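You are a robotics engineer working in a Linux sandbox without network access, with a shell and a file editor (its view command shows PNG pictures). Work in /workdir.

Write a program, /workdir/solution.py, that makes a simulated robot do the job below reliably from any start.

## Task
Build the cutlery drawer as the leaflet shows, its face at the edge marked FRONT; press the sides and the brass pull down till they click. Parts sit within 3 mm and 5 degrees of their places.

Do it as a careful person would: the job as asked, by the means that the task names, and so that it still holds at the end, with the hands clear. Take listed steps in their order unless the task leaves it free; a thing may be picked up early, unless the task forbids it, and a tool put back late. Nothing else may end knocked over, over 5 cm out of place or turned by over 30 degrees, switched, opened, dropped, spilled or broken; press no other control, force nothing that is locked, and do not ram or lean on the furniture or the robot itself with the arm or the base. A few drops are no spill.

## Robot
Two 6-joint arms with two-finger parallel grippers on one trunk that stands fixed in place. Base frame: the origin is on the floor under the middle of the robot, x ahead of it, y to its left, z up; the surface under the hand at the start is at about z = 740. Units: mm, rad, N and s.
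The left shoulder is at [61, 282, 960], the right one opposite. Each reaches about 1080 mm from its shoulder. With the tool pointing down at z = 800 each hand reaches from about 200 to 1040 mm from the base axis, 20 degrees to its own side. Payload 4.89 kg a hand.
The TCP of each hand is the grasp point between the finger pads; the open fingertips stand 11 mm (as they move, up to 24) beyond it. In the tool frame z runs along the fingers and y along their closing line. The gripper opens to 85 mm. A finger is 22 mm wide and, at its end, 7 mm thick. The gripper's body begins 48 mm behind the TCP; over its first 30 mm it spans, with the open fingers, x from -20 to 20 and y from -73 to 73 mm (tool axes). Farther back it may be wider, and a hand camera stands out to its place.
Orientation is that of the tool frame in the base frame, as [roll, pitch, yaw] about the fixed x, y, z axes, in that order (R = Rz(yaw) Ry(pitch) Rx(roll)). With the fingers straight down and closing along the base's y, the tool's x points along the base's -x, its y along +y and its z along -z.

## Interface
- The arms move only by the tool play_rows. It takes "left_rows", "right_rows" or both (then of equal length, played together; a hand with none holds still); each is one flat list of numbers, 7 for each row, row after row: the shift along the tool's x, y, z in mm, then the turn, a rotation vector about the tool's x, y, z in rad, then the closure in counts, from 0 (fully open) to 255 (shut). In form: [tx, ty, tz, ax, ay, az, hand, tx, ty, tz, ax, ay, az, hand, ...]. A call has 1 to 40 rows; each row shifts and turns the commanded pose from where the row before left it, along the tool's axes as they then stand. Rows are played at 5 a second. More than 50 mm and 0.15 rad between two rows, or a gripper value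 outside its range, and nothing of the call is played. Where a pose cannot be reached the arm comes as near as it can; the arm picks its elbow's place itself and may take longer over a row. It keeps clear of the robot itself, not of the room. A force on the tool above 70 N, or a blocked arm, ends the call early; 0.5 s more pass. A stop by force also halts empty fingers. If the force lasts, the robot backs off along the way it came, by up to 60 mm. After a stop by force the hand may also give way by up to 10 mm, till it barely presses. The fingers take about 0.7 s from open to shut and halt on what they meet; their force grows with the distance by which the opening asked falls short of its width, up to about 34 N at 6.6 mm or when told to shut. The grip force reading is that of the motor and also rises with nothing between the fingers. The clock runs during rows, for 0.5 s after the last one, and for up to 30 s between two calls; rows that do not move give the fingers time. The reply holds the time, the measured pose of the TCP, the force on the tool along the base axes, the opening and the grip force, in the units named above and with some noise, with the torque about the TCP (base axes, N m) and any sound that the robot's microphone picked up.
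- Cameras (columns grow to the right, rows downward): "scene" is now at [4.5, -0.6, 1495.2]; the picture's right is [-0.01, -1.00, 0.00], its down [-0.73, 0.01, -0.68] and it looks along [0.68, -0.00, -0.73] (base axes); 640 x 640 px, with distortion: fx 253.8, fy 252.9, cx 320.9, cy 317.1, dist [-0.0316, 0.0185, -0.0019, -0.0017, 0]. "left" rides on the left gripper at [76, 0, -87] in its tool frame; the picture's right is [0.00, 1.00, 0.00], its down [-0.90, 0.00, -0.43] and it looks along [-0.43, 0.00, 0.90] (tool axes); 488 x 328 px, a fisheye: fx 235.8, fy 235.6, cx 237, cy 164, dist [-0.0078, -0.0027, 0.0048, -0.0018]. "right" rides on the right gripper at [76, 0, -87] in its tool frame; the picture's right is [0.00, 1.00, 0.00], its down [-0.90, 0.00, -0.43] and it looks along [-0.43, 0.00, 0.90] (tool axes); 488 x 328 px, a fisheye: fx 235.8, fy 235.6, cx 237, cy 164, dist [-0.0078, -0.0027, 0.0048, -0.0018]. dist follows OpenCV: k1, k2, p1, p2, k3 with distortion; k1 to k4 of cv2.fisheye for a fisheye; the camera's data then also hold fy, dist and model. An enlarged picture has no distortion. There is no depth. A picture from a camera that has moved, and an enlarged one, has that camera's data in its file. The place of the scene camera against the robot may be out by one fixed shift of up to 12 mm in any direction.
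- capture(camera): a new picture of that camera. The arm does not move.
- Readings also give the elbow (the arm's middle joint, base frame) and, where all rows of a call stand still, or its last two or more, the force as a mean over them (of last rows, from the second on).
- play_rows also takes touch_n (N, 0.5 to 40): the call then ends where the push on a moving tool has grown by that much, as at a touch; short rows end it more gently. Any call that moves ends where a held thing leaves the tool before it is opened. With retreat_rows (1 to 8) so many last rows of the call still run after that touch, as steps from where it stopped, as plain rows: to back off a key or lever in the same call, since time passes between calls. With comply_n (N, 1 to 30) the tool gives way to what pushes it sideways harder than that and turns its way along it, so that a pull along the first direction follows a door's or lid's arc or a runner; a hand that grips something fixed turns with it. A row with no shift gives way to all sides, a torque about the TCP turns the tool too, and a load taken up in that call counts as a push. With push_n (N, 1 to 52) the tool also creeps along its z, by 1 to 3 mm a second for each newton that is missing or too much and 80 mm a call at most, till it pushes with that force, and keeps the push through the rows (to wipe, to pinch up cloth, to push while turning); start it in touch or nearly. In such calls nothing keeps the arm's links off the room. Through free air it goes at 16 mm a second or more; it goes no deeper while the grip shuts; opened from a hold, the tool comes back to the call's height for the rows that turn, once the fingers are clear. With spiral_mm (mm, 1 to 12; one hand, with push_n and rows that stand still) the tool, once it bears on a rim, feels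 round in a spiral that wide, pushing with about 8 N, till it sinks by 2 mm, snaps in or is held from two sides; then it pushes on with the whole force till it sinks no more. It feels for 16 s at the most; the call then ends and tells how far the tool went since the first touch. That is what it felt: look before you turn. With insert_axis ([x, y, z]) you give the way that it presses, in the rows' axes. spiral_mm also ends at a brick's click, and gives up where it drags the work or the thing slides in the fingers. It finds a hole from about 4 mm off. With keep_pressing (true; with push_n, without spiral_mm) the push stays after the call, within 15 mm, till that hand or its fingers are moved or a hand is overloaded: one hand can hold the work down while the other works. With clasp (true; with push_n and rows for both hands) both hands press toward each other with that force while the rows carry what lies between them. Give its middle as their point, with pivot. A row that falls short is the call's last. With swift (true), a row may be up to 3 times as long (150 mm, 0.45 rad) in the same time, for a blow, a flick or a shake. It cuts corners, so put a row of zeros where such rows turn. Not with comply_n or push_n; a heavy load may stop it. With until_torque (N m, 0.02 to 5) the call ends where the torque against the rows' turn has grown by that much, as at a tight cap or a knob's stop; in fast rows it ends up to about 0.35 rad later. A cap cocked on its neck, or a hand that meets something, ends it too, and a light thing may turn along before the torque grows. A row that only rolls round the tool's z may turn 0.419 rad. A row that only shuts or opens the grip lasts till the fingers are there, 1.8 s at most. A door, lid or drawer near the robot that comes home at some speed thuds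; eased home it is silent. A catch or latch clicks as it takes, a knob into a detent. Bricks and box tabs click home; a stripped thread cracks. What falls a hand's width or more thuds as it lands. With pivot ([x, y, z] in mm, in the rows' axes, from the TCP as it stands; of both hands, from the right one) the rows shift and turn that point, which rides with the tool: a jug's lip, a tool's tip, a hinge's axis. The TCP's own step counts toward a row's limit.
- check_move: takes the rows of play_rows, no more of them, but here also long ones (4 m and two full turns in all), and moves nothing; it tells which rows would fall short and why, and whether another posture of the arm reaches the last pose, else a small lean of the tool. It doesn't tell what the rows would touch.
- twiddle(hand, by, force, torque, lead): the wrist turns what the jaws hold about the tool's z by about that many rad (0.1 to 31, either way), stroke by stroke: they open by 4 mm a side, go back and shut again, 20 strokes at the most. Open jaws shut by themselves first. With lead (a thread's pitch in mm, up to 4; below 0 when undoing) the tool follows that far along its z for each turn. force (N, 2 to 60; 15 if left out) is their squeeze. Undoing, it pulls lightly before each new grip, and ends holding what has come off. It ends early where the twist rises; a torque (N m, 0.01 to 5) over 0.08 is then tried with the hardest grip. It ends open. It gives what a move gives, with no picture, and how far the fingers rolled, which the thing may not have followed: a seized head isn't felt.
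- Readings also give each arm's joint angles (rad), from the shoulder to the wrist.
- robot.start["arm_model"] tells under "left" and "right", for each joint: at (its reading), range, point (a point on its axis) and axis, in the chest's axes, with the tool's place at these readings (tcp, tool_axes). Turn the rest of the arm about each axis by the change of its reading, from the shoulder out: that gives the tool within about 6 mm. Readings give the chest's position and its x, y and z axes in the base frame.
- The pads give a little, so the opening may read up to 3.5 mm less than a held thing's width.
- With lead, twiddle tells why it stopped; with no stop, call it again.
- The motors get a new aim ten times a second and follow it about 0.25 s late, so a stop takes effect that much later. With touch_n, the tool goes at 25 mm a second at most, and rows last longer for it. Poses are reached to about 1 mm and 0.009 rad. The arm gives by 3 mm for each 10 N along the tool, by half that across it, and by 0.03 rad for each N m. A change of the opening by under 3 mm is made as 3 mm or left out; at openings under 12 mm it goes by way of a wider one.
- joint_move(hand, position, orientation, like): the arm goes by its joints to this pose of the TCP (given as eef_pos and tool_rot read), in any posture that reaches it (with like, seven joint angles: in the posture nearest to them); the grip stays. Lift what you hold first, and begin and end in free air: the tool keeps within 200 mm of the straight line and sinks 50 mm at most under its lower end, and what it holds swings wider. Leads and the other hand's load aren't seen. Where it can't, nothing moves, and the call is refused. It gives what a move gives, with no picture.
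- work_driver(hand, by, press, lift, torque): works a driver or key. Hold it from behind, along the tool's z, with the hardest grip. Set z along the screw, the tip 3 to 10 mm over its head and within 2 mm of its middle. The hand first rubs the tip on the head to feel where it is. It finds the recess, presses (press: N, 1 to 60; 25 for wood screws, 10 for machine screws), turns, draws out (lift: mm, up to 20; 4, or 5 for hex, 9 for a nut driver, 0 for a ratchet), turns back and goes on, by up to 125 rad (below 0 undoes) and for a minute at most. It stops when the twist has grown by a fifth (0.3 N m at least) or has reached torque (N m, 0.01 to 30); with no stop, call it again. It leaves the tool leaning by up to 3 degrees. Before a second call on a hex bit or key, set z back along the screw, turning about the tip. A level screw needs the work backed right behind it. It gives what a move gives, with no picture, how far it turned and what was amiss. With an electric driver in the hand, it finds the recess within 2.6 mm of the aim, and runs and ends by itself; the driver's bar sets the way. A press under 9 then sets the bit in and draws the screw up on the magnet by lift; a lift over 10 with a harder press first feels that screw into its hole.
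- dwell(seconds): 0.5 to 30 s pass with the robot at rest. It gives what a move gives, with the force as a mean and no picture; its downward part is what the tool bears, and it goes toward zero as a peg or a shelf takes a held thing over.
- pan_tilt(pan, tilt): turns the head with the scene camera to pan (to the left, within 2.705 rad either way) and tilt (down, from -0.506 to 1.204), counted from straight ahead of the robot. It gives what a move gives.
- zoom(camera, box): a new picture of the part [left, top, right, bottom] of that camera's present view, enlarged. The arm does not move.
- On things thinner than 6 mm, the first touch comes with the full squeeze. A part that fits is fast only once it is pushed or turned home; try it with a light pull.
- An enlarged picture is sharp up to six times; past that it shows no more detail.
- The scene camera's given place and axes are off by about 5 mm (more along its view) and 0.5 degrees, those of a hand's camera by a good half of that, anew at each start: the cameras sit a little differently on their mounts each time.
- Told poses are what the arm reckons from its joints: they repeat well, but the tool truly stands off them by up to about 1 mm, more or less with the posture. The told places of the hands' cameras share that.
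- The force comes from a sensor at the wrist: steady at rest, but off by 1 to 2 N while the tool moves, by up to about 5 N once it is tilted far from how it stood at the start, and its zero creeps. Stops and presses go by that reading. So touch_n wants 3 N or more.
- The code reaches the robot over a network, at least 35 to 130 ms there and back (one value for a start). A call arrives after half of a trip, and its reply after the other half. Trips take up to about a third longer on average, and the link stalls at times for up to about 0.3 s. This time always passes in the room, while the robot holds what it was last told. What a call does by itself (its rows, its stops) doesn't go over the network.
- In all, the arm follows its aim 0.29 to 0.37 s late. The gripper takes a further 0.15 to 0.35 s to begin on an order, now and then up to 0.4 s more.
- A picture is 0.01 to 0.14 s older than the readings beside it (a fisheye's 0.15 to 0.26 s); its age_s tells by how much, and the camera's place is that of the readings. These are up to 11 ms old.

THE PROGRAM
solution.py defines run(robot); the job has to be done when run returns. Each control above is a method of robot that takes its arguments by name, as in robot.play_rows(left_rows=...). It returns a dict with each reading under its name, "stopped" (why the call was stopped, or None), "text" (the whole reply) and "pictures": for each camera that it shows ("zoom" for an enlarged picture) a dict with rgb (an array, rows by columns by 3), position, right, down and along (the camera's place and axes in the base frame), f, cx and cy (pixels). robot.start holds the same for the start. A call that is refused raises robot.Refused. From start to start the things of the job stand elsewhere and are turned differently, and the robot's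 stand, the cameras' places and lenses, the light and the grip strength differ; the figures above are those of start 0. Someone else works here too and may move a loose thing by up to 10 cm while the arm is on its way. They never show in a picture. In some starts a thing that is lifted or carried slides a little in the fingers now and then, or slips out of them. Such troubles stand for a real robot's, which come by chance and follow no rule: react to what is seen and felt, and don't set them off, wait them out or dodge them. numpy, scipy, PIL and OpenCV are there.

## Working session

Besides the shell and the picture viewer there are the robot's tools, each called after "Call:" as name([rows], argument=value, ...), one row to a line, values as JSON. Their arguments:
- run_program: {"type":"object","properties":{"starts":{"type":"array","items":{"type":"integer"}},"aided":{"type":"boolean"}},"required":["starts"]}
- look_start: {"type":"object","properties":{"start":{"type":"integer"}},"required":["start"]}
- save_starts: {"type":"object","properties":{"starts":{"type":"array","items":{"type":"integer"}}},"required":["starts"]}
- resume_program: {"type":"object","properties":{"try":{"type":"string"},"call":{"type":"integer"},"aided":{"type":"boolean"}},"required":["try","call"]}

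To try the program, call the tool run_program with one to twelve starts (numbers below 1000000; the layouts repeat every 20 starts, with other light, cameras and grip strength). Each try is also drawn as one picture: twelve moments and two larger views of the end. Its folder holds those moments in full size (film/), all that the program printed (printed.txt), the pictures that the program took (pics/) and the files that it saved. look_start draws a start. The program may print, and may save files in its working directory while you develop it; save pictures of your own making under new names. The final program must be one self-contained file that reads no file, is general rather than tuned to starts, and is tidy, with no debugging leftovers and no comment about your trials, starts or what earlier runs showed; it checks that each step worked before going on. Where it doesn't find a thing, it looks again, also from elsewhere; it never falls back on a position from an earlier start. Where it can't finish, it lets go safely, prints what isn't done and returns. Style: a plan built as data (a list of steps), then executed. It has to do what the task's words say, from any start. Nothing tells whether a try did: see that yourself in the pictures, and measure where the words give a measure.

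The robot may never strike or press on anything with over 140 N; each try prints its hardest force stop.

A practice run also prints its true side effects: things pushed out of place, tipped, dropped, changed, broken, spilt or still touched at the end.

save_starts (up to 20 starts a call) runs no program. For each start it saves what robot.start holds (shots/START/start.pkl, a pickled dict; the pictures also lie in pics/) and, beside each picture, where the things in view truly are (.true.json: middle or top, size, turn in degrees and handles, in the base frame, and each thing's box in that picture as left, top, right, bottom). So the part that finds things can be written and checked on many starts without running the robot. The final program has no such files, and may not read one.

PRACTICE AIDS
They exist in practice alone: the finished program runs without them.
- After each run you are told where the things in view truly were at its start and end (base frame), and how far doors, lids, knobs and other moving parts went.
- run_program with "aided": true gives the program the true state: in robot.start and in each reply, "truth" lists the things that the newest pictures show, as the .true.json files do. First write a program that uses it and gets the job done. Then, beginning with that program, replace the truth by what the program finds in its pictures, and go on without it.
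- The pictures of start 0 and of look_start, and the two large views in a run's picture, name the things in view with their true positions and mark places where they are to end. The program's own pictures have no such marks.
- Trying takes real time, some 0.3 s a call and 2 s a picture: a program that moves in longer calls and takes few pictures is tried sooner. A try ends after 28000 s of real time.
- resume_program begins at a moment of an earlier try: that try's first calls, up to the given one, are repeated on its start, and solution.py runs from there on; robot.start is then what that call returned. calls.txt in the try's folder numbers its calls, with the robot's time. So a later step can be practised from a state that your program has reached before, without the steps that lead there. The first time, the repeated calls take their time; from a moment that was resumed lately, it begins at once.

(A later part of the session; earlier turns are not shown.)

```bash
cd /workdir; cat src/50_arm.py src/60_world.py
```

```text
# ---------------------------------------------------------------------------------------------
# The arms
# ---------------------------------------------------------------------------------------------

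FULL_OPENING = 85.0
POINT_DOWN = np.diag([-1.0, 1.0, -1.0, 1.0])
CAMERA_MOUNT = shift(76, 0, -87) @ spin(Y, -0.445)
TURN_LIMIT = 3.02
LINK_WIDTHS = np.array([120.0, 115.0, 95.0, 90.0, 90.0, 85.0])
JOINT_CAPS = np.array([60.0, 57.0, 47.0, 45.0, 45.0, 0.0])


def tip_reach(opening):
    """How far the fingertips stand beyond the TCP."""
    return 24.0 - 57.0 * (1 - np.sqrt(1 - ((opening / 2 - 6.5) / 57.0) ** 2))


@lru_cache(maxsize=None)
def gripper_boxes(opening):
    """The gripper with its camera, in the tool frame; the first four boxes are the fingers."""
    pad, tip = opening / 2, tip_reach(opening)
    knuckle = 57 + 5 * opening / FULL_OPENING, -63 - 24 * opening / FULL_OPENING
    layers = [(11, pad, pad + 7.5, tip - 38, tip),
              (11, pad + 3, pad + 13, tip - 38, tip - 10),
              (14, pad, pad + 21, tip - 45, tip - 38),
              (14, pad, pad + 31.5, tip - 57, tip - 45),
              (19, 7 + pad / 4, pad + 20, -60, tip - 50),
              (20, 0, knuckle[0] + 7, -95, -56)]
    spans = [(-x, x, side * y0, side * y1, z0, z1)
             for x, y0, y1, z0, z1 in layers for side in (-1, 1)]
    couplers = Boxes.bars([(0, side * (pad + 25.5), tip - 51) for side in (-1, 1)],
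                          [(0, side * knuckle[0], knuckle[1]) for side in (-1, 1)], 13, 22)
    body = Boxes.spans(*spans, (-19, 19, -36, 36, -62, -51), (-30, 30, -42, 42, -88, -64),
                       (-40, 40, -44, 44, -200, -88), (-58, -30, -18, 18, -126, -79))
    camera = Boxes.spans((-13, 13, -16, 16, -30, -1), (-48, -13, -7, 7, -24, -11))
    return body + couplers + camera.at(CAMERA_MOUNT)


def look_down(place, yaw=0.0):
    return shift(*place) @ spin(Z, yaw) @ POINT_DOWN


@dataclass
class Posture:
    """How an arm stands: its reach to spare, its last joint's angle and its links' ends."""
    spare: float
    turn: float
    links: np.ndarray

    @property
    def feasible(self):
        return self.spare > -2 and abs(self.turn) < TURN_LIMIT

    @property
    def easy(self):
        """Whether there is room left for corrections."""
        return self.spare > 4 and abs(self.turn) < TURN_LIMIT - 0.05

    @property
    def strain(self):
        return max(0, 30 - self.spare) / 25 + 10 * max(0, abs(self.turn) - TURN_LIMIT + 0.2)

    def boxes(self, overhangs=0.0):
        """The links, each longer at both ends by its overhang."""
        more = unit(np.diff(self.links, axis=0)) * np.reshape(overhangs, (-1, 1))
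        return Boxes.bars(self.links[:-1] - more, self.links[1:] + more, LINK_WIDTHS, LINK_WIDTHS,
                          X + 0.3 * Y)


class Arm:
    """One arm: its kinematics, its moves and its load, whose pose in the tool frame is the hold."""

    def __init__(self, link, side):
        self.link, self.side = link, side
        self.sign = 1.0 if side == "left" else -1.0
        model = link.readings["arm_model"][side]
        points, across = np.array(model["point"]), unit(np.array(model["axis"][1]))
        in_plane = points - np.outer((points - points[0]) @ across, across)
        tool_z = np.array(model["tool_axes"])[2]
        wrist_axis = np.array(model["axis"][5])
        wrist = points[5] + wrist_axis * ((points[6] - points[5]) @ wrist_axis)
        self.base = np.array(link.readings["chest position"]) + points[0]
        self.upper = np.linalg.norm(in_plane[3] - in_plane[1])
        self.fore = np.linalg.norm(in_plane[4] - in_plane[3])
        self.offset = (wrist - points[0]) @ across
        self.wrist_length = abs((wrist - points[4]) @ wrist_axis)
        self.tool_length = abs((model["tcp"] - wrist) @ tool_z)
        self.aim, self.closure = self.pose, 0
        self.load, self.hold, self.grasp = None, None, None

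    @property
    def pose(self):
        pose = shift(*self.link.readings[f"{self.side}_eef_pos"])
        angles = self.link.readings[f"{self.side}_tool_rot"]
        pose[:3, :3] = Rotation.from_euler("xyz", angles).as_matrix()
        return pose

    @property
    def opening(self):
        return self.link.readings[f"{self.side}_gripper_width"]

    @property
    def force(self):
        return np.array(self.link.readings[f"{self.side}_force"])

    def boxes(self, overhangs=0.0):
        gripper = gripper_boxes(round(self.opening)).at(self.pose)
        return gripper + self.posture(self.pose).boxes(overhangs)

    def moving(self):
        """The boxes of the gripper and its load, in the tool frame."""
        gripper = gripper_boxes(round(self.opening))
        return gripper + self.load.shape.boxes.at(self.hold) if self.load else gripper

    def posture(self, pose):
        """The elbow-up posture that gives this pose."""
        wrist = pose[:3, 3] - self.tool_length * pose[:3, 2] - self.base
        radius = max(np.hypot(*wrist[:2]), 200.0)
        azimuth = np.arctan2(wrist[1], wrist[0]) - np.arcsin(self.offset / radius)
        ahead = np.array([np.cos(azimuth), np.sin(azimuth), 0.0])
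        across = np.array([-ahead[1], ahead[0], 0.0])
        tool_ahead, tool_up = pose[:3, 2] @ ahead, pose[2, 2]
        bend = np.hypot(tool_ahead, tool_up)
        wrist_axis = (tool_ahead * Z - tool_up * ahead) / max(bend, 1e-6)
        end = wrist - self.wrist_length * wrist_axis - self.offset * across
        span = np.linalg.norm(end)
        spare = min(self.upper + self.fore - 4 - span, span - 260, 400 * (bend - 0.45))
        cosine = (span ** 2 + self.upper ** 2 - self.fore ** 2) / (2 * span * self.upper)
        rise = np.arctan2(end[2], end @ ahead) + np.arccos(np.clip(cosine, -1, 1))
        elbow = self.upper * (np.cos(rise) * ahead + np.sin(rise) * Z)
        inside = self.offset * across
        links = self.base + np.array([inside, elbow + inside, elbow, end, end + inside, wrist,
                                      wrist + 140 * pose[:3, 2]])
        turn = np.arctan2(wrist_axis @ pose[:3, 1], -wrist_axis @ pose[:3, 0])
        return Posture(spare, turn, links)

    def way(self, start, goal, step=45.0, turn_step=0.13):
        """Poses on the straight way to the goal; the wrist turns round the side it has room on."""
        axis = np.cross(start[:3, 2], goal[:3, 2])
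        swing = unit(axis) * np.arctan2(np.linalg.norm(axis), start[:3, 2] @ goal[:3, 2])
        twist = heading(inverse(make_pose(turn=swing) @ start) @ goal)
        by_joint = self.posture(goal).turn - self.posture(start).turn
        twist += 2 * np.pi * round((by_joint - twist) / (2 * np.pi))
        travel = goal[:3, 3] - start[:3, 3]
        count = int(max(1, np.ceil(np.linalg.norm(travel) / step),
                        np.ceil(np.hypot(twist, np.linalg.norm(swing)) / turn_step)))
        return [moved_to(make_pose(turn=swing * t) @ start @ spin(Z, twist * t),
                         start[:3, 3] + travel * t) for t in np.arange(1, count + 1) / count]

    def rows(self, poses):
        """The rows that lead through the poses, with the aim that each one leaves."""
        rows, aims, aim = [], [], self.aim
        for pose in poses:
            step = difference(pose, aim)
            step = np.r_[step[:3].round(1), step[3:].round(4)]
            aim = aim @ make_pose(step[:3], step[3:])
            rows.append([*map(float, step), self.closure])
            aims.append(aim)
        return rows, aims

    def play(self, poses, **options):
        """Move through the poses; returns why the move was stopped, or None."""
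        for first in range(0, len(poses), 40):
            rows, aims = self.rows(poses[first:first + 40])
            reply = self.link.call("play_rows", **{f"{self.side}_rows": sum(rows, [])}, **options)
            self.aim = self.pose if reply["stopped"] or "push_n" in options else aims[-1]
            if self.load:
                self.follow_load(reply["stopped"] or "")
            if reply["stopped"]:
                return reply["stopped"]
        return None

    def follow_load(self, stop):
        self.load.pose = self.pose @ self.hold
        if "left the tool" in stop or self.opening < self.grasp.width - 4.5:
            part, self.load = self.load, None
            part.lose()
            raise Setback(f"the {part.name} slipped out of the {self.side} hand")

    def move(self, *goals, step=45.0):
        """Go through free air, on straight ways through the goals, and come to rest at the last."""
        poses = [self.aim]
        for goal in goals:
            poses += self.way(poses[-1], goal, step)
        for _ in range(3):
            stopped = self.play(poses[1:] + poses[-1:])
            if stopped:
                raise Setback(f"the {self.side} hand was stopped: {stopped}")
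            astray = np.abs(difference(self.pose, goals[-1]))
            if astray[:3].max() < 1.0 and astray[3:].max() < 0.009:
                return
            self.aim = self.pose
            poses = [self.aim, *self.way(self.aim, goals[-1])]
        if astray[:3].max() > 6:
            raise Setback(f"the {self.side} hand fell short of its goal")

    def touch(self, goal, force):
        """Go slowly toward the goal; returns whether something was met on the way."""
        return self.play(self.way(self.aim, goal, 4.0), touch_n=force) is not None

    def set_opening(self, opening):
        closure = int(round(255 * (1 - np.clip(opening / FULL_OPENING, 0, 1))))
        if closure != self.closure:
            self.closure = closure
            self.play([self.aim])


class Link:
    """The line to the robot; it keeps the newest readings, and counts the catches that hold."""

    def __init__(self, robot):
        self.robot = robot
        self.readings = dict(robot.start)
        self.latched, self.popped = 0, False

    def call(self, control, **arguments):
        try:
            reply = getattr(self.robot, control)(**arguments)
        except self.robot.Refused as refusal:
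            raise Setback(f"{control} was refused: {refusal}") from refusal
        self.readings.update(reply)
        heard = reply["text"].partition("heard:")[2].partition("\n")[0]
        self.latched += heard.count("snap") + heard.count("click") - heard.count("pop")
        self.popped |= "pop" in heard
        return reply


# ---------------------------------------------------------------------------------------------
# What is known of the things on the table
# ---------------------------------------------------------------------------------------------

RACK_FLOOR, RACK_HEIGHT = 10.0, 22.0


def seat(name, x, y, foot=12.0, yaw=0.0):
    """A part's pose in the bottom's frame: x to the right, y away from the edge marked FRONT."""
    return shift(x, y, foot - 6 + SHAPES[name].half[2]) @ spin(Z, yaw)


@dataclass(eq=False)
class Part:
    """A thing with its pose, None while that isn't known, its seat once it is built in, and the
    directions in which it wouldn't be dragged."""
    name: str
    pose: np.ndarray = None
    seat: np.ndarray = None
    last_pose: np.ndarray = None
    snags: tuple = ()

    @property
    def shape(self):
        return SHAPES[self.name]

    def boxes(self):
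        return self.shape.boxes.at(self.pose)

    def lose(self):
        self.last_pose, self.pose, self.seat = self.pose, None, None


def joined(boxes):
    return sum(boxes, Boxes())


def upright(shape, pose):
    """Of the poses that leave the shape alike, the one whose z points most upward."""
    return max((pose @ turn for turn in shape.symmetries), key=lambda alike: round(alike[2, 2], 1))


def squared(pose):
    """The pose, turned so that the axis that is nearest to the upright is truly upright."""
    axis = pose[:3, np.abs(pose[2, :3]).argmax()]
    turn = np.cross(axis * np.sign(axis[2]), Z)
    return moved_to(spin(unit(turn), np.arcsin(np.linalg.norm(turn))) @ pose, pose[:3, 3])


def nearest_alike(shape, pose, other):
    """Of the poses that leave the shape alike, the one nearest to the other."""
    likes = (pose @ turn for turn in shape.symmetries)
    return min(likes, key=lambda alike: apart(shape, alike, other))


def apart(shape, pose, other):
    """How far the shape's corners move, at the most, from one pose to the other."""
    corners = shape.hull.corners()[0]
    return np.linalg.norm(carry(pose, corners) - carry(other, corners), axis=1).max()


def rack_slot(shape, pose):
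    """The piece of rack under a part that stands in one."""
    foot = pose[2, 3] - shape.half[2] - TABLE
    if abs(pose[2, 2]) < 0.999 or abs(foot - RACK_FLOOR) > 3.5 or shape.half[1] > 10:
        return Boxes()
    length, width = min(shape.half[0] + 5, 66), shape.half[1] + 8
    slot = Boxes.spans((-length, length, -width, width, 0, RACK_HEIGHT))
    return slot.at(shift(*pose[:2, 3], TABLE) @ spin(Z, heading(pose)))


class World:
    """The parts, the leaflet, the racks and the table's extent."""

    def __init__(self, names):
        self.bottom, self.leaflet = Part("bottom", seat=np.eye(4)), Part("leaflet")
        self.parts = [self.bottom] + [Part(name) for name in names]
        self.racks, self.drawer_doubted = Boxes(), False
        self.table = np.array([[400.0, -650.0], [1300.0, 650.0]])

    @property
    def built(self):
        return [part for part in self.parts if part.seat is not None]

    @property
    def loose(self):
        return [part for part in self.parts if part.seat is None and part.pose is not None]

    def next_part(self, name):
        """A part of this name that isn't built in yet."""
        return next(part for part in self.parts if part.name == name and part.seat is None)

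    def solids(self, without=()):
        """The boxes of the parts and the leaflet."""
        boxes = joined(part.boxes() for part in self.parts
                       if part.pose is not None and part not in without)
        if self.leaflet.pose is None or self.leaflet in without:
            return boxes
        foot = self.leaflet.pose @ shift(z=-self.leaflet.shape.half[2])
        prop = Boxes.spans((-215, 215, 80, 220, 0, 110)).at(
            shift(*foot[:3, 3]) @ spin(Z, heading(foot)))
        return boxes + self.leaflet.boxes().grown(10) + prop

    def edges(self, without=()):
        return sum((part.shape.edges.at(part.pose) for part in self.parts
                    if part.pose is not None and part not in without), self.bottom.shape.edges[:0])

    def obstacles(self, without=()):
        return self.solids(without) + self.racks

    def racked(self, part):
        slot = rack_slot(part.shape, part.pose)
        return len(slot) > 0 and slot.grown(-6).gap(self.racks) < 0

    def on_table(self, boxes, margin):
        return within(self.table + [[margin], [-margin]], boxes.corners()).all()

    def settled(self, shape, pose):
        """The pose, set squarely on the table or in a rack if it nearly is, and never too low."""
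        square, corners = squared(pose), shape.boxes.at(pose).corners()
        rests = [shift(z=TABLE + floor - shape.hull.at(square).lowest()) @ square
                 for floor in (0, RACK_FLOOR)]
        rest = min(rests, key=lambda rest: apart(shape, rest, pose))
        if apart(shape, rest, pose) < 5.5:
            return rest
        return shift(z=np.max(TABLE - corners[within(self.table, corners), 2], initial=0)) @ pose

    def accept(self, part, finding, least):
        """Note a finding that scores well enough; returns whether the part's pose is known."""
        if finding and finding.score >= least:
            part.pose = upright(part.shape, self.settled(part.shape, finding.pose))
        return part.pose is not None

    def around(self, place, distance):
        """The region of the table that lies round a place."""
        return np.clip(place[:2] + [[-distance], [distance]], *self.table)

    def set_drawer(self, pose):
        for part in self.built:
            part.pose = pose @ part.seat

    def drawer(self):
        """The bottom and what is built on it, as one shape without the edges in its joints."""
        shape = copy.copy(self.bottom.shape)
        solids = [part.shape.boxes.at(part.seat) for part in self.built]
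        shape.boxes, shape.edges = joined(solids), shape.edges[:0]
        for index, part in enumerate(self.built):
            edges = part.shape.edges.at(part.seat)
            others = joined(solids[:index] + solids[index + 1:]).grown(1.5)
            shape.edges += edges[~others.contain(edges.points)]
        return shape

    def imagined(self):
        """A copy to try plans in."""
        other = copy.copy(self)
        other.parts = [copy.copy(part) for part in self.parts]
        other.bottom = other.parts[0]
        return other
```

```bash
cd /workdir; cat src/70_planning.py src/75_cell.py
```

```text
# ---------------------------------------------------------------------------------------------
# Planning of grasps, ways and places
# ---------------------------------------------------------------------------------------------

WIDEST_GRASP = 70.0
GRASP_DEPTHS = (32.0, 24.0, 17.0, 13.5)
GRASP_TILTS = (0.0, -0.17, 0.17, -0.35, 0.35, -0.52, 0.52, -0.7, 0.7)
GRASP_OFFSETS = (0.0, -20.0, 20.0, -40.0, 40.0, -70.0, 70.0)
LEAST_SLOPE, GOOD_SLOPE = 0.3, 0.7
TRAVEL_MARGIN = 20.0


@dataclass
class Grasp:
    """The tool's pose in the part's frame, the width held and the opening to come with."""
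    tool: np.ndarray
    width: float
    opening: int
    cost: float


@lru_cache(maxsize=None)
def grasps(name, axis, sign):
    """The grasps that come at the shape along one of its axes, the firmest first."""
    shape, found = SHAPES[name], []
    inward = sign * np.eye(3)[axis]
    for centre, half in zip(shape.holds.centres, shape.holds.halves):
        deepest = 2 * half[axis] - 2
        depths = sorted({min(depth, deepest) for depth in GRASP_DEPTHS})
        for closing, flip in itertools.product({0, 1, 2} - {axis}, (1, -1)):
            width, across = 2 * half[closing], flip * np.eye(3)[closing]
            along = np.cross(across, inward)
            frame = np.eye(4)
            frame[:3] = np.column_stack([along, across, inward, centre - half[axis] * inward])
            for depth, tilt, offset in itertools.product(depths, GRASP_TILTS, GRASP_OFFSETS):
                if width > WIDEST_GRASP or abs(offset) > max(abs(half @ along) - 25, 0):
                    continue
                tip = shift(offset + depth / 2 * np.tan(tilt), 0, depth - 11 * abs(np.sin(tilt)))
                tool = frame @ tip @ spin(Y, tilt) @ shift(z=-tip_reach(width))
                cost = (6 * abs(tilt) + abs(offset + centre @ along) / 14
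                        + abs(centre @ across) / 20 + (depths[-1] - depth) / 7)
                found.append(Grasp(tool, width, int(width + (18 if width > 15 else 14)), cost))
                found.append(Grasp(tool, width, int(width + 8), cost + 1.5))
    return sorted(found, key=lambda grasp: grasp.cost)


def grasps_from_above(part):
    """The grasps along those of the part's axes that slope enough, the firmest first."""
    found = (grasps(part.name, axis, -np.sign(slope))
             for axis, slope in enumerate(part.pose[2, :3]) if abs(slope) > LEAST_SLOPE)
    return sorted(sum(found, []), key=lambda grasp: grasp.cost)


def raised(pose, height):
    return shift(z=height) @ pose


def clearance(boxes, obstacles):
    return min(boxes.gap(obstacles), boxes.lowest() - TABLE)


def free_height(boxes, obstacles, margin):
    """How far the boxes have to rise to be clear of the obstacles."""
    return next((height for height in np.arange(margin, 200.0, 2.0)
                 if boxes.at(shift(z=height)).gap(obstacles) >= margin), 200.0)


def holder(arms, part):
    return next((arm for arm in arms if arm.load is part), None)


class Spot:
    """A pose at which a part is to be taken or let go, with the obstacles there."""

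    def __init__(self, shape, pose, obstacles):
        self.pose, self.own, self.obstacles = pose, shape.boxes.at(pose), obstacles
        self.lift = free_height(self.own, obstacles, 6.0) + 12
        self.least_slope = GOOD_SLOPE if np.abs(pose[2, :3]).max() > 0.97 else LEAST_SLOPE

    def cost(self, arm, grasp):
        """What it costs the arm to use this grasp here; infinite if it can't."""
        tool, strain = self.pose @ grasp.tool, 0.0
        slope = -tool[2, 2]
        for pose in (tool, raised(tool, self.lift), tool @ shift(z=-60)):
            posture = arm.posture(pose)
            strain = max(strain, posture.strain)
            if slope < self.least_slope or not posture.easy:
                return np.inf
        gripper, links = gripper_boxes(grasp.opening), arm.posture(tool).boxes().grown(12)
        fingers = (gripper + gripper_boxes(round(grasp.width))).at(tool)
        if gripper.at(tool).gap(self.own) < 1 or (fingers + links).lowest() < TABLE + 1:
            return np.inf
        hand = joined(gripper.at(tool @ shift(z=-back)) for back in (0, 20, 45))
        room = (hand + links).gap(self.obstacles, 6.0)
        if room < 1.2:
            return np.inf
        return strain + max(0, 6 - room) / 2 + 25 * max(0, GOOD_SLOPE - slope)


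@dataclass
class Transfer:
    """Which arm holds a part, how, and the pose at which it takes it or lets go of it."""
    arm: Arm
    grasp: Grasp
    goal: np.ndarray
    cost: float


def ways_to_hold(arms, obstacles, part):
    """The ways to take the part where it is, the firmest first; or the way it is held."""
    arm = holder(arms, part)
    if arm:
        yield Transfer(arm, replace(arm.grasp, tool=inverse(arm.hold), cost=0.0), part.pose, 0.0)
        return
    spot = Spot(part.shape, part.pose, obstacles)
    for grasp, arm in itertools.product(grasps_from_above(part), arms):
        cost = grasp.cost + spot.cost(arm, grasp)
        if np.isfinite(cost):
            yield Transfer(arm, grasp, part.pose, cost)


def ways_to_seat(arms, obstacles, name, goal):
    """The ways to hold a part at its goal, or at a pose that is alike."""
    for turn in SHAPES[name].symmetries:
        yield from ways_to_hold(arms, obstacles, Part(name, goal @ turn))


def plan_transfer(arms, world, part, goal, holds=None):
    """The best way to take the part to the goal, or to a pose that is alike; or None."""
    obstacles = world.obstacles(without=[part])
    spots = [Spot(part.shape, goal @ turn, obstacles) for turn in part.shape.symmetries]
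    best = Transfer(None, None, None, np.inf)
    for hold in ways_to_hold(arms, obstacles, part) if holds is None else holds:
        arm, grasp = hold.arm, hold.grasp
        if grasp.cost > best.cost:
            break
        for spot in spots:
            turns = [arm.posture(pose @ grasp.tool).turn for pose in (part.pose, spot.pose)]
            cost = hold.cost + spot.cost(arm, grasp) + 0.15 * abs(turns[1] - turns[0])
            if cost < best.cost:
                best = Transfer(arm, grasp, spot.pose, cost)
    return best if best.arm else None


def varied(holds, count):
    """The best of the holds, but only one for each place and slant of a hand."""
    chosen = {}
    for hold in sorted(holds, key=lambda hold: hold.cost):
        tool = hold.grasp.tool
        mark = *np.rint(tool[:3, :3].ravel() * 2), *np.rint(tool[:3, 3] @ tool[:3, :2] / 15)
        chosen.setdefault((hold.arm.side, *mark), hold)
    return list(chosen.values())[:count]


def plan_meeting(world, part, giver, taker):
    """A pose of the part above the table at which both hands can hold it; None if there is none."""
    tools = giver.grasp.tool, taker.grasp.tool
    across = unit(carry(tools[1], -240 * Z) - carry(tools[0], -240 * Z))
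    down = tools[0][:3, 2] + tools[1][:3, 2] - 0.1 * tools[0][:3, 0]
    ahead = unit(np.cross(down, across))
    frame = np.eye(4)
    frame[:3, :3] = np.column_stack([ahead, across, np.cross(ahead, across)])
    facing = spin(Z, np.pi * (giver.arm.sign > 0)) @ inverse(frame)
    obstacles = world.obstacles(without=[part])
    leans = sorted(itertools.product((0, -0.4, 0.4), (0, -0.4, 0.4), (0, -0.4, 0.4, -0.8, 0.8)),
                   key=np.linalg.norm)
    for height, lean, ahead in itertools.product((140, 190, 250), leans, (170, 90)):
        pose = make_pose((world.table[0, 0] + ahead, 0, TABLE + height), lean) @ facing
        sides = []
        for hold in (giver, taker):
            poses = [pose @ hold.grasp.tool @ shift(z=-back) for back in (0, 110)]
            postures = [hold.arm.posture(tool) for tool in poses]
            if all(posture.easy and posture.strain < 0.5 for posture in postures):
                sides.append((joined(gripper_boxes(hold.grasp.opening).at(tool) for tool in poses),
                              joined(posture.boxes() for posture in postures)))
        if len(sides) == 2 and sides[0][1].gap(sides[1][1]) > 30 and clearance(
                joined([*sides[0], *sides[1], part.shape.boxes.at(pose)]), obstacles) > 30:
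            return pose
    return None


def plan_handover(arms, world, part, goal):
    """How one hand takes the part, where it passes it on, and how the other seats it; or None."""
    obstacles = world.obstacles(without=[part])
    pairs = itertools.product(varied(ways_to_hold(arms, obstacles, part), 60),
                              varied(ways_to_seat(arms, obstacles, part.name, goal), 60))
    tried = 0
    for giver, taker in sorted(pairs, key=lambda pair: pair[0].cost + pair[1].cost):
        hands = (joined(gripper_boxes(hold.grasp.opening).at(hold.grasp.tool @ shift(z=-back))
                        for back in (0, 25, 50)) for hold in (giver, taker))
        if giver.arm is not taker.arm and tried < 30 and Boxes.gap(*hands, 13.0) > 12:
            meeting, tried = plan_meeting(world, part, giver, taker), tried + 1
            if meeting is not None:
                return giver, meeting, taker
    return None


def finished_drawer(steps):
    return SHAPES["bottom"].boxes + joined(SHAPES[step.part].boxes.at(step.seat) for step in steps)


def reach_to_spare(arm, name, pose, lift):
    """The arm's spare reach with the tool pointing down at the part's top, lifted."""
    return arm.posture(look_down(pose[:3, 3] + (SHAPES[name].half[2] + lift) * Z)).spare


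def swept(boxes, start, goal):
    """The boxes at several points of a straight push from the start to the goal."""
    return joined(boxes.at(moved_to(start, place))
                  for place in np.linspace(start[:3, 3], goal[:3, 3], 5))


def in_the_way(world, site, steps):
    """The loose parts that would hinder the bottom's way to the site or the work there."""
    path = swept(world.bottom.shape.boxes, world.bottom.pose, site)
    drawer = finished_drawer(steps).at(site)
    return [part for part in world.loose if not world.racked(part)
            and (part.boxes().gap(path) < 12 or part.boxes().gap(drawer, 80) < 50)]


def room_to_build(world, site, steps):
    """How far the finished drawer would stay from the racks and the leaflet."""
    return finished_drawer(steps).at(site).gap(world.obstacles(without=world.parts))


def rehearse(arms, world, site, steps):
    """The cost of all transfers with the bottom at the site."""
    world, total = world.imagined(), 0.0
    for part in in_the_way(world, site, steps):
        part.pose = None
    world.set_drawer(site)
    for step in steps:
        part, goal = world.next_part(step.part), site @ step.seat
        if not any(ways_to_seat(arms, world.obstacles(without=[part]), part.name, goal)):
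            total += 100
        elif part.pose is not None:
            transfer = plan_transfer(arms, world, part, goal)
            total += min(transfer.cost if transfer else np.inf, 20 if world.racked(part) else 8)
        part.pose, part.seat = goal, step.seat
    return total


def plan_site(arms, world, steps):
    """Where on the table the arms can best build the drawer."""
    start, finished, bottom = world.bottom.pose, finished_drawer(steps), world.bottom.shape.boxes
    movable = [part for part in world.loose if not world.racked(part)]
    fixed = world.obstacles(without=[world.bottom, *movable])
    room = min(bottom.at(start).gap(fixed) - 2, 10)
    fetchers = {part.name: [arm for arm in arms if reach_to_spare(arm, part.name, part.pose, 0) > 0]
                for part in world.loose if part not in movable}
    options = []
    for dx, dy in itertools.product(range(48, -300, -12), range(-120, 121, 20)):
        site = shift(dx, dy) @ start
        overhang = world.table[0, 0] - bottom.at(site).corners()[..., 0].min()
        if (dx or dy) and (overhang > 15 or swept(bottom, start, site).gap(fixed) < room):
            continue
        spares = np.array([max(reach_to_spare(arm, step.part, site @ step.seat, 70)
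                               for arm in fetchers.get(step.part) or arms) for step in steps])
        cost = (np.sum(np.maximum(25 - spares, 0) ** 2) / 600 + max(0, overhang + 75) ** 2 / 1300
                + max(0, 40 - finished.at(site).gap(fixed)) / 8 + np.hypot(dx, dy) / 100
                + max(0, 16 - room_to_build(world, site, steps))
                + 2 * bool(dx or dy) + 3 * len(in_the_way(world, site, steps)))
        options.append((cost, site))
    options.sort(key=lambda option: option[0])
    best, least = start, np.inf
    for cost, site in options[:40:2]:
        if cost > options[0][0] + (least - 20) / 4 + 1:
            break
        total = cost + rehearse(arms, world, site, steps)
        if total < least:
            best, least = site, total
    return best


def plan_parking(arms, world, part, keep_clear, onward=None):
    """A transfer that sets the part down, as it stands, at a free spot; if an onward goal is
    given, at one from which it can be taken there."""
    obstacles = world.obstacles(without=[part])
    holds = varied(ways_to_hold(arms, obstacles, part), 40)
    holds.sort(key=lambda hold: hold.grasp.cost)
    arm = holder(arms, part)
    rest = moved_to(squared(POINT_DOWN @ arm.hold if arm else part.pose), (0, 0, 0))
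    rest = spin(Z, heading(part.pose) - heading(rest)) @ rest
    rest = raised(rest, TABLE - part.shape.boxes.at(rest).lowest())
    topples = part.shape.hull.at(rest).lowest() > TABLE + 1
    seatings = holds if onward is None else list(ways_to_seat(arms, obstacles, part.name, onward))
    if not holds or not seatings or (topples and onward is not None):
        return None
    bases = [np.array([arm.base[:2] for arm in {way.arm for way in ways}])
             for ways in (holds, seatings)]
    spots = []
    for x, y in itertools.product(range(440, 960, 25), range(-700, 701, 35)):
        remoteness = max(np.linalg.norm(group - (x, y), axis=1).min() for group in bases)
        cost = np.linalg.norm(part.pose[:2, 3] - (x, y)) + 2 * max(0, remoteness - 750)
        if remoteness < 950:
            spots += [(cost + 30 * abs(turn), x, y, turn) for turn in np.arange(-3, 5) * np.pi / 4]

    def leads_on(pose):
        holds_there = ways_to_hold(arms, obstacles, Part(part.name, pose))
        return plan_transfer(arms, world, part, onward, holds_there) is not None

    taken = obstacles + keep_clear
    for margin in (65.0, 40.0, 25.0):
        poses = (shift(x, y) @ spin(Z, turn) @ rest for _, x, y, turn in sorted(spots))
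        free = (pose for pose in poses for boxes in [part.shape.hull.at(pose)]
                if world.on_table(boxes, 25) and boxes.gap(taken, margin) == margin)
        for pose in itertools.islice(free, 0, 180, 3):
            transfer = plan_transfer(arms, world, part, pose, holds)
            if transfer and (onward is None or leads_on(transfer.goal)):
                return transfer
    return None


def toward_base(arm, place):
    return unit((arm.base - place) * (1, 1, 0))


def leaning_out(arm, place, lean, turn, aside=0.0):
    """The tool at a place, pointing down but for leans away from the arm's base and aside."""
    outward = -toward_base(arm, place)
    tool = look_down((0, 0, 0), np.arctan2(outward[1], outward[0]) + turn)
    return moved_to(make_pose(turn=lean * np.cross(outward, Z) + aside * outward) @ tool, place)


def viewpoint(arm, target, distance, turn, obstacles):
    """A pose of the tool, well above the table, from which its camera looks at the target."""
    moving = arm.moving() if arm.load else gripper_boxes(FULL_OPENING)
    for lean in np.arange(0, 0.85, 0.05):
        pose = leaning_out(arm, target, lean, turn)
        pose = moved_to(pose, 2 * target - carry(pose @ CAMERA_MOUNT, distance * Z))
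        pose = raised(pose, max(0, TABLE + 138 - moving.at(pose).lowest()))
        if arm.posture(pose).easy and moving.at(pose).gap(obstacles) > 25:
            return pose
    return None


def plan_fingertip(arms, places, obstacles):
    """An arm and a pose that sets its shut fingertips on the first of the places, with room to
    carry them on to the others; None if there is none."""
    options = []
    for arm, lean, aside, turn in itertools.product(
            arms, np.arange(7) / 10, (0, -0.3, 0.3), np.arange(-4, 5) / 2):
        pose = leaning_out(arm, places[0], lean, turn, aside) @ shift(z=-tip_reach(0))
        poses = [shift(*(place - places[0])) @ pose for place in places]
        postures = [arm.posture(raised(pose, height)) for pose in poses for height in (-15, 30)]
        if all(posture.easy for posture in postures):
            hand = joined(gripper_boxes(0).at(raised(pose, 8)) for pose in poses)
            room = (hand + postures[0].boxes().grown(8)).gap(obstacles, 6.0)
            cost = (8 * np.hypot(lean, aside) + max(posture.strain for posture in postures) - room
                    + 0.1 * abs(postures[0].turn - arm.posture(arm.pose).turn)
                    + np.linalg.norm(arm.pose[:3, 3] - places[0]) / 400)
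            options += [(cost, arm, pose)] if room > 0 else []
    return min(options, key=lambda option: option[0])[1:] if options else None


def top_of(part):
    """The point of the part's upper face that lies over its middle."""
    above = part.pose[:3, 3] + 500 * Z
    return above - part.shape.hull.at(part.pose).depths(above, -Z[None]) * Z


def plan_drag(arms, world, part):
    """A shift over the table that brings a part to where it is easier to take; or None.  It
    should brush little and go along the part's length, and not the way the part has snagged."""
    obstacles, half, options = world.obstacles(without=[part]), part.shape.half, []
    points = carry(part.pose, np.mgrid[-1:1:21j, -1:1:5j, -1:1:5j].reshape(3, -1).T * half)
    core = part.shape.hull.grown(-half / 2)

    def brushing(way):
        return np.mean([obstacles.grown(margin).contain(points + way) for margin in (-3, 3, 12)])

    def cost_at(pose):
        holds = ways_to_hold(arms, obstacles.grown(8), Part(part.name, pose))
        return min((hold.cost for hold in itertools.islice(holds, 8)), default=np.inf)

    for angle, length in itertools.product(np.arange(12) * np.pi / 6, (50, 90, 140)):
        way = length * spin(Z, heading(part.pose) + angle)[:3, 0]
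        goal = shift(*way) @ part.pose
        brushed = [brushing(share * way) for share in np.linspace(0, 1, 8)]
        if (world.on_table(core.at(goal), 45) and max(brushed) < brushed[0] + 0.02
                and all(unit(way) @ snag < 0.8 for snag in part.snags)):
            effort = length * (0.01 + 0.2 * np.mean(brushed)) + 20 * brushed[0] * abs(np.sin(angle))
            options.append((cost_at(goal) + effort, way))
    top, present = top_of(part), cost_at(part.pose)
    return next((way for cost, way in sorted(options, key=lambda option: option[0]) if cost < present
                 and plan_fingertip(arms, np.linspace(top, top + way, 6), obstacles)), None)


def within_reach(arm, pose):
    """The pose, drawn toward the arm's base till the arm reaches it."""
    for distance in range(0, 400, 10):
        nearer = shift(*(distance * toward_base(arm, pose[:3, 3]))) @ pose
        if arm.posture(nearer).spare > 8:
            return nearer
    return pose


def plan_route(arm, goal, obstacles):
    """Poses to go through to the goal, low but clear of the obstacles; None if there are none."""
    start, moving = arm.aim, arm.moving()
    ends = [(end[:3, 3], max(clearance(moving.at(end), obstacles), 0)) for end in (start, goal)]

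    def free(pose):
        posture = arm.posture(pose)
        wanted = min(gap - 1 + max(0, np.linalg.norm(pose[:3, 3] - place) - 60) / 4
                     for place, gap in ends)
        return (posture.feasible and posture.boxes().gap(obstacles) > 10
                and clearance(moving.at(pose), obstacles) >= min(wanted, TRAVEL_MARGIN))

    def passable(corners):
        ways = (arm.way(first, second, 25.0, 0.12) for first, second in zip(corners, corners[1:]))
        return all(free(pose) for way in ways for pose in way)

    def routes():
        yield [goal]
        heights = np.arange(min(start[2, 3], goal[2, 3]), 1150, 12.0)
        overheads = [[within_reach(arm, raised(end, max(0, height - end[2, 3])))
                      for end in (start, goal)] for height in heights]
        for first, last in overheads:
            way = arm.way(first, last)
            middle = way[len(way) // 2]
            yield [first, last, goal]
            yield [first, shift(*(100 * toward_base(arm, middle[:3, 3]))) @ middle, last, goal]
        random = np.random.default_rng(0)
        for first, last in random.choice(overheads + [[start, goal]], 150):
            turned, moved = random.choice([first, *arm.way(first, last)], 2)
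            detour = moved_to(turned, moved[:3, 3] + random.uniform((-200, -200, 0), 200))
            yield [first, detour, last, goal]

    return next((corners for corners in routes() if passable([start, *corners])), None)


# ---------------------------------------------------------------------------------------------
# The robot in its surroundings
# ---------------------------------------------------------------------------------------------

HAND_MOUNT = (1.8, 1.8, 4.5, 0.004, 0.004, 0.004)
SCENE_MOUNT = (10.0, 10.0, 12.0, 0.01, 0.01, 0.01)
HAND_DRIFT = (0.4, 0.5, 0.7, 0.002, 0.002, 0.0015)
SCENE_DRIFT = (1.5, 1.5, 2.0, 0.0005, 0.0005, 0.002)
REST_PLACE = np.array([420.0, 680.0, 1030.0])


def surroundings(place, radius):
    return place + radius * np.array([X, -X, Y, -Y])


class Cell:
    """The arms, the cameras and what is known of the table."""

    def __init__(self, robot, names):
        self.link, self.world = Link(robot), World(names)
        self.arms = [Arm(self.link, side) for side in HANDS]
        self.mounts = {side: Estimate(np.eye(4), HAND_MOUNT) for side in HANDS}
        self.mounts["scene"] = Estimate(np.eye(4), SCENE_MOUNT)
        self.first_pictures = {}
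        self.overview = self.picture(robot.start["pictures"]["scene"], "scene")

    @property
    def clicked(self):
        """Whether a part that isn't counted as built in yet has clicked home."""
        return self.link.latched > sum(bool(part.shape.catches) for part in self.world.built)

    def other(self, arm):
        return self.arms[1 - self.arms.index(arm)]

    def picture(self, data, camera):
        arms = joined(arm.boxes(JOINT_CAPS) for arm in self.arms)
        picture = Picture(data, self.mounts[camera], arms, self.first_pictures.get(camera))
        self.first_pictures.setdefault(camera, picture)
        return picture

    def capture(self, arm):
        reply = self.link.call("capture", camera=arm.side)
        return self.picture(reply["pictures"][arm.side], arm.side)

    def zoom(self, camera, view, points):
        """An enlarged picture of the part of the camera's view that shows the points."""
        pixels = view.project(points)
        low, high = pixels.min(0), pixels.max(0)
        size = np.clip((high - low).max() + 6, view.size.max() / 7, view.size.min())
        corner = np.clip((low + high - size) / 2, 0, view.size - size)
        box = [int(value) for value in (*corner, *(corner + size))]
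        reply = self.link.call("zoom", camera=camera, box=box)
        return self.picture(reply["pictures"]["zoom"], camera)

    def from_afar(self, place, radius):
        """The scene camera's picture of what lies within the radius of a place."""
        return self.zoom("scene", self.overview, surroundings(place, radius))

    def close_ups(self, arm, part, from_afar=()):
        """The hand's picture of the part, enlarged too if that is small.  Where the scene camera's
        picture of some parts is added, both cameras get mounts that may be fitted to agree."""
        pictures = [self.capture(arm)]
        corners = part.shape.hull.at(part.pose).grown(12).corners()[0]
        if np.ptp(pictures[0].project(corners), axis=0).max() < 220:
            pictures.append(self.zoom(arm.side, pictures[0], corners))
        if from_afar:
            mount = Estimate(self.mounts[arm.side].pose, HAND_DRIFT)
            for picture in pictures:
                picture.mount = mount
            corners = joined(each.boxes() for each in from_afar).grown(15).corners()
            pictures.append(self.zoom("scene", self.overview, corners.reshape(-1, 3)))
            pictures[-1].mount = Estimate(self.mounts["scene"].pose, SCENE_DRIFT)
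        return pictures

    def route(self, arm, goal):
        obstacles = self.world.obstacles(without=[arm.load]) + self.other(arm).boxes()
        return plan_route(arm, goal, obstacles)

    def travel(self, arm, goal):
        """Move the arm, with its load, clear of all that is known."""
        route = self.route(arm, goal)
        if route is None:
            raise Setback(f"the {arm.side} hand has no clear way")
        arm.move(*route)

    def rest(self, arm):
        """Take the arm out of the way."""
        pose = look_down(REST_PLACE * (1, arm.sign, 1))
        if np.linalg.norm(arm.pose[:3, 3] - pose[:3, 3]) > 20:
            self.travel(arm, pose)

    def engage(self, arm):
        """Leave the table to this arm."""
        self.rest(self.other(arm))

    def view(self, arm, target, distance, turn=0.0):
        """A picture of the target by the arm's camera, or None if the arm can't get there."""
        pose = viewpoint(arm, target, distance, turn, self.world.obstacles(without=[arm.load]))
        if pose is None or self.other(arm).load:
            return None
        self.engage(arm)
        route = self.route(arm, pose)
        if route is None:
            return None
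        arm.move(*route)
        if not arm.load:
            arm.set_opening(FULL_OPENING)
        return self.capture(arm)

    def nearest(self, place):
        """The arms, first the one that is at work or else nearer to the place."""
        return sorted(self.arms, key=lambda arm: (not arm.load, np.linalg.norm(arm.base - place)))
```

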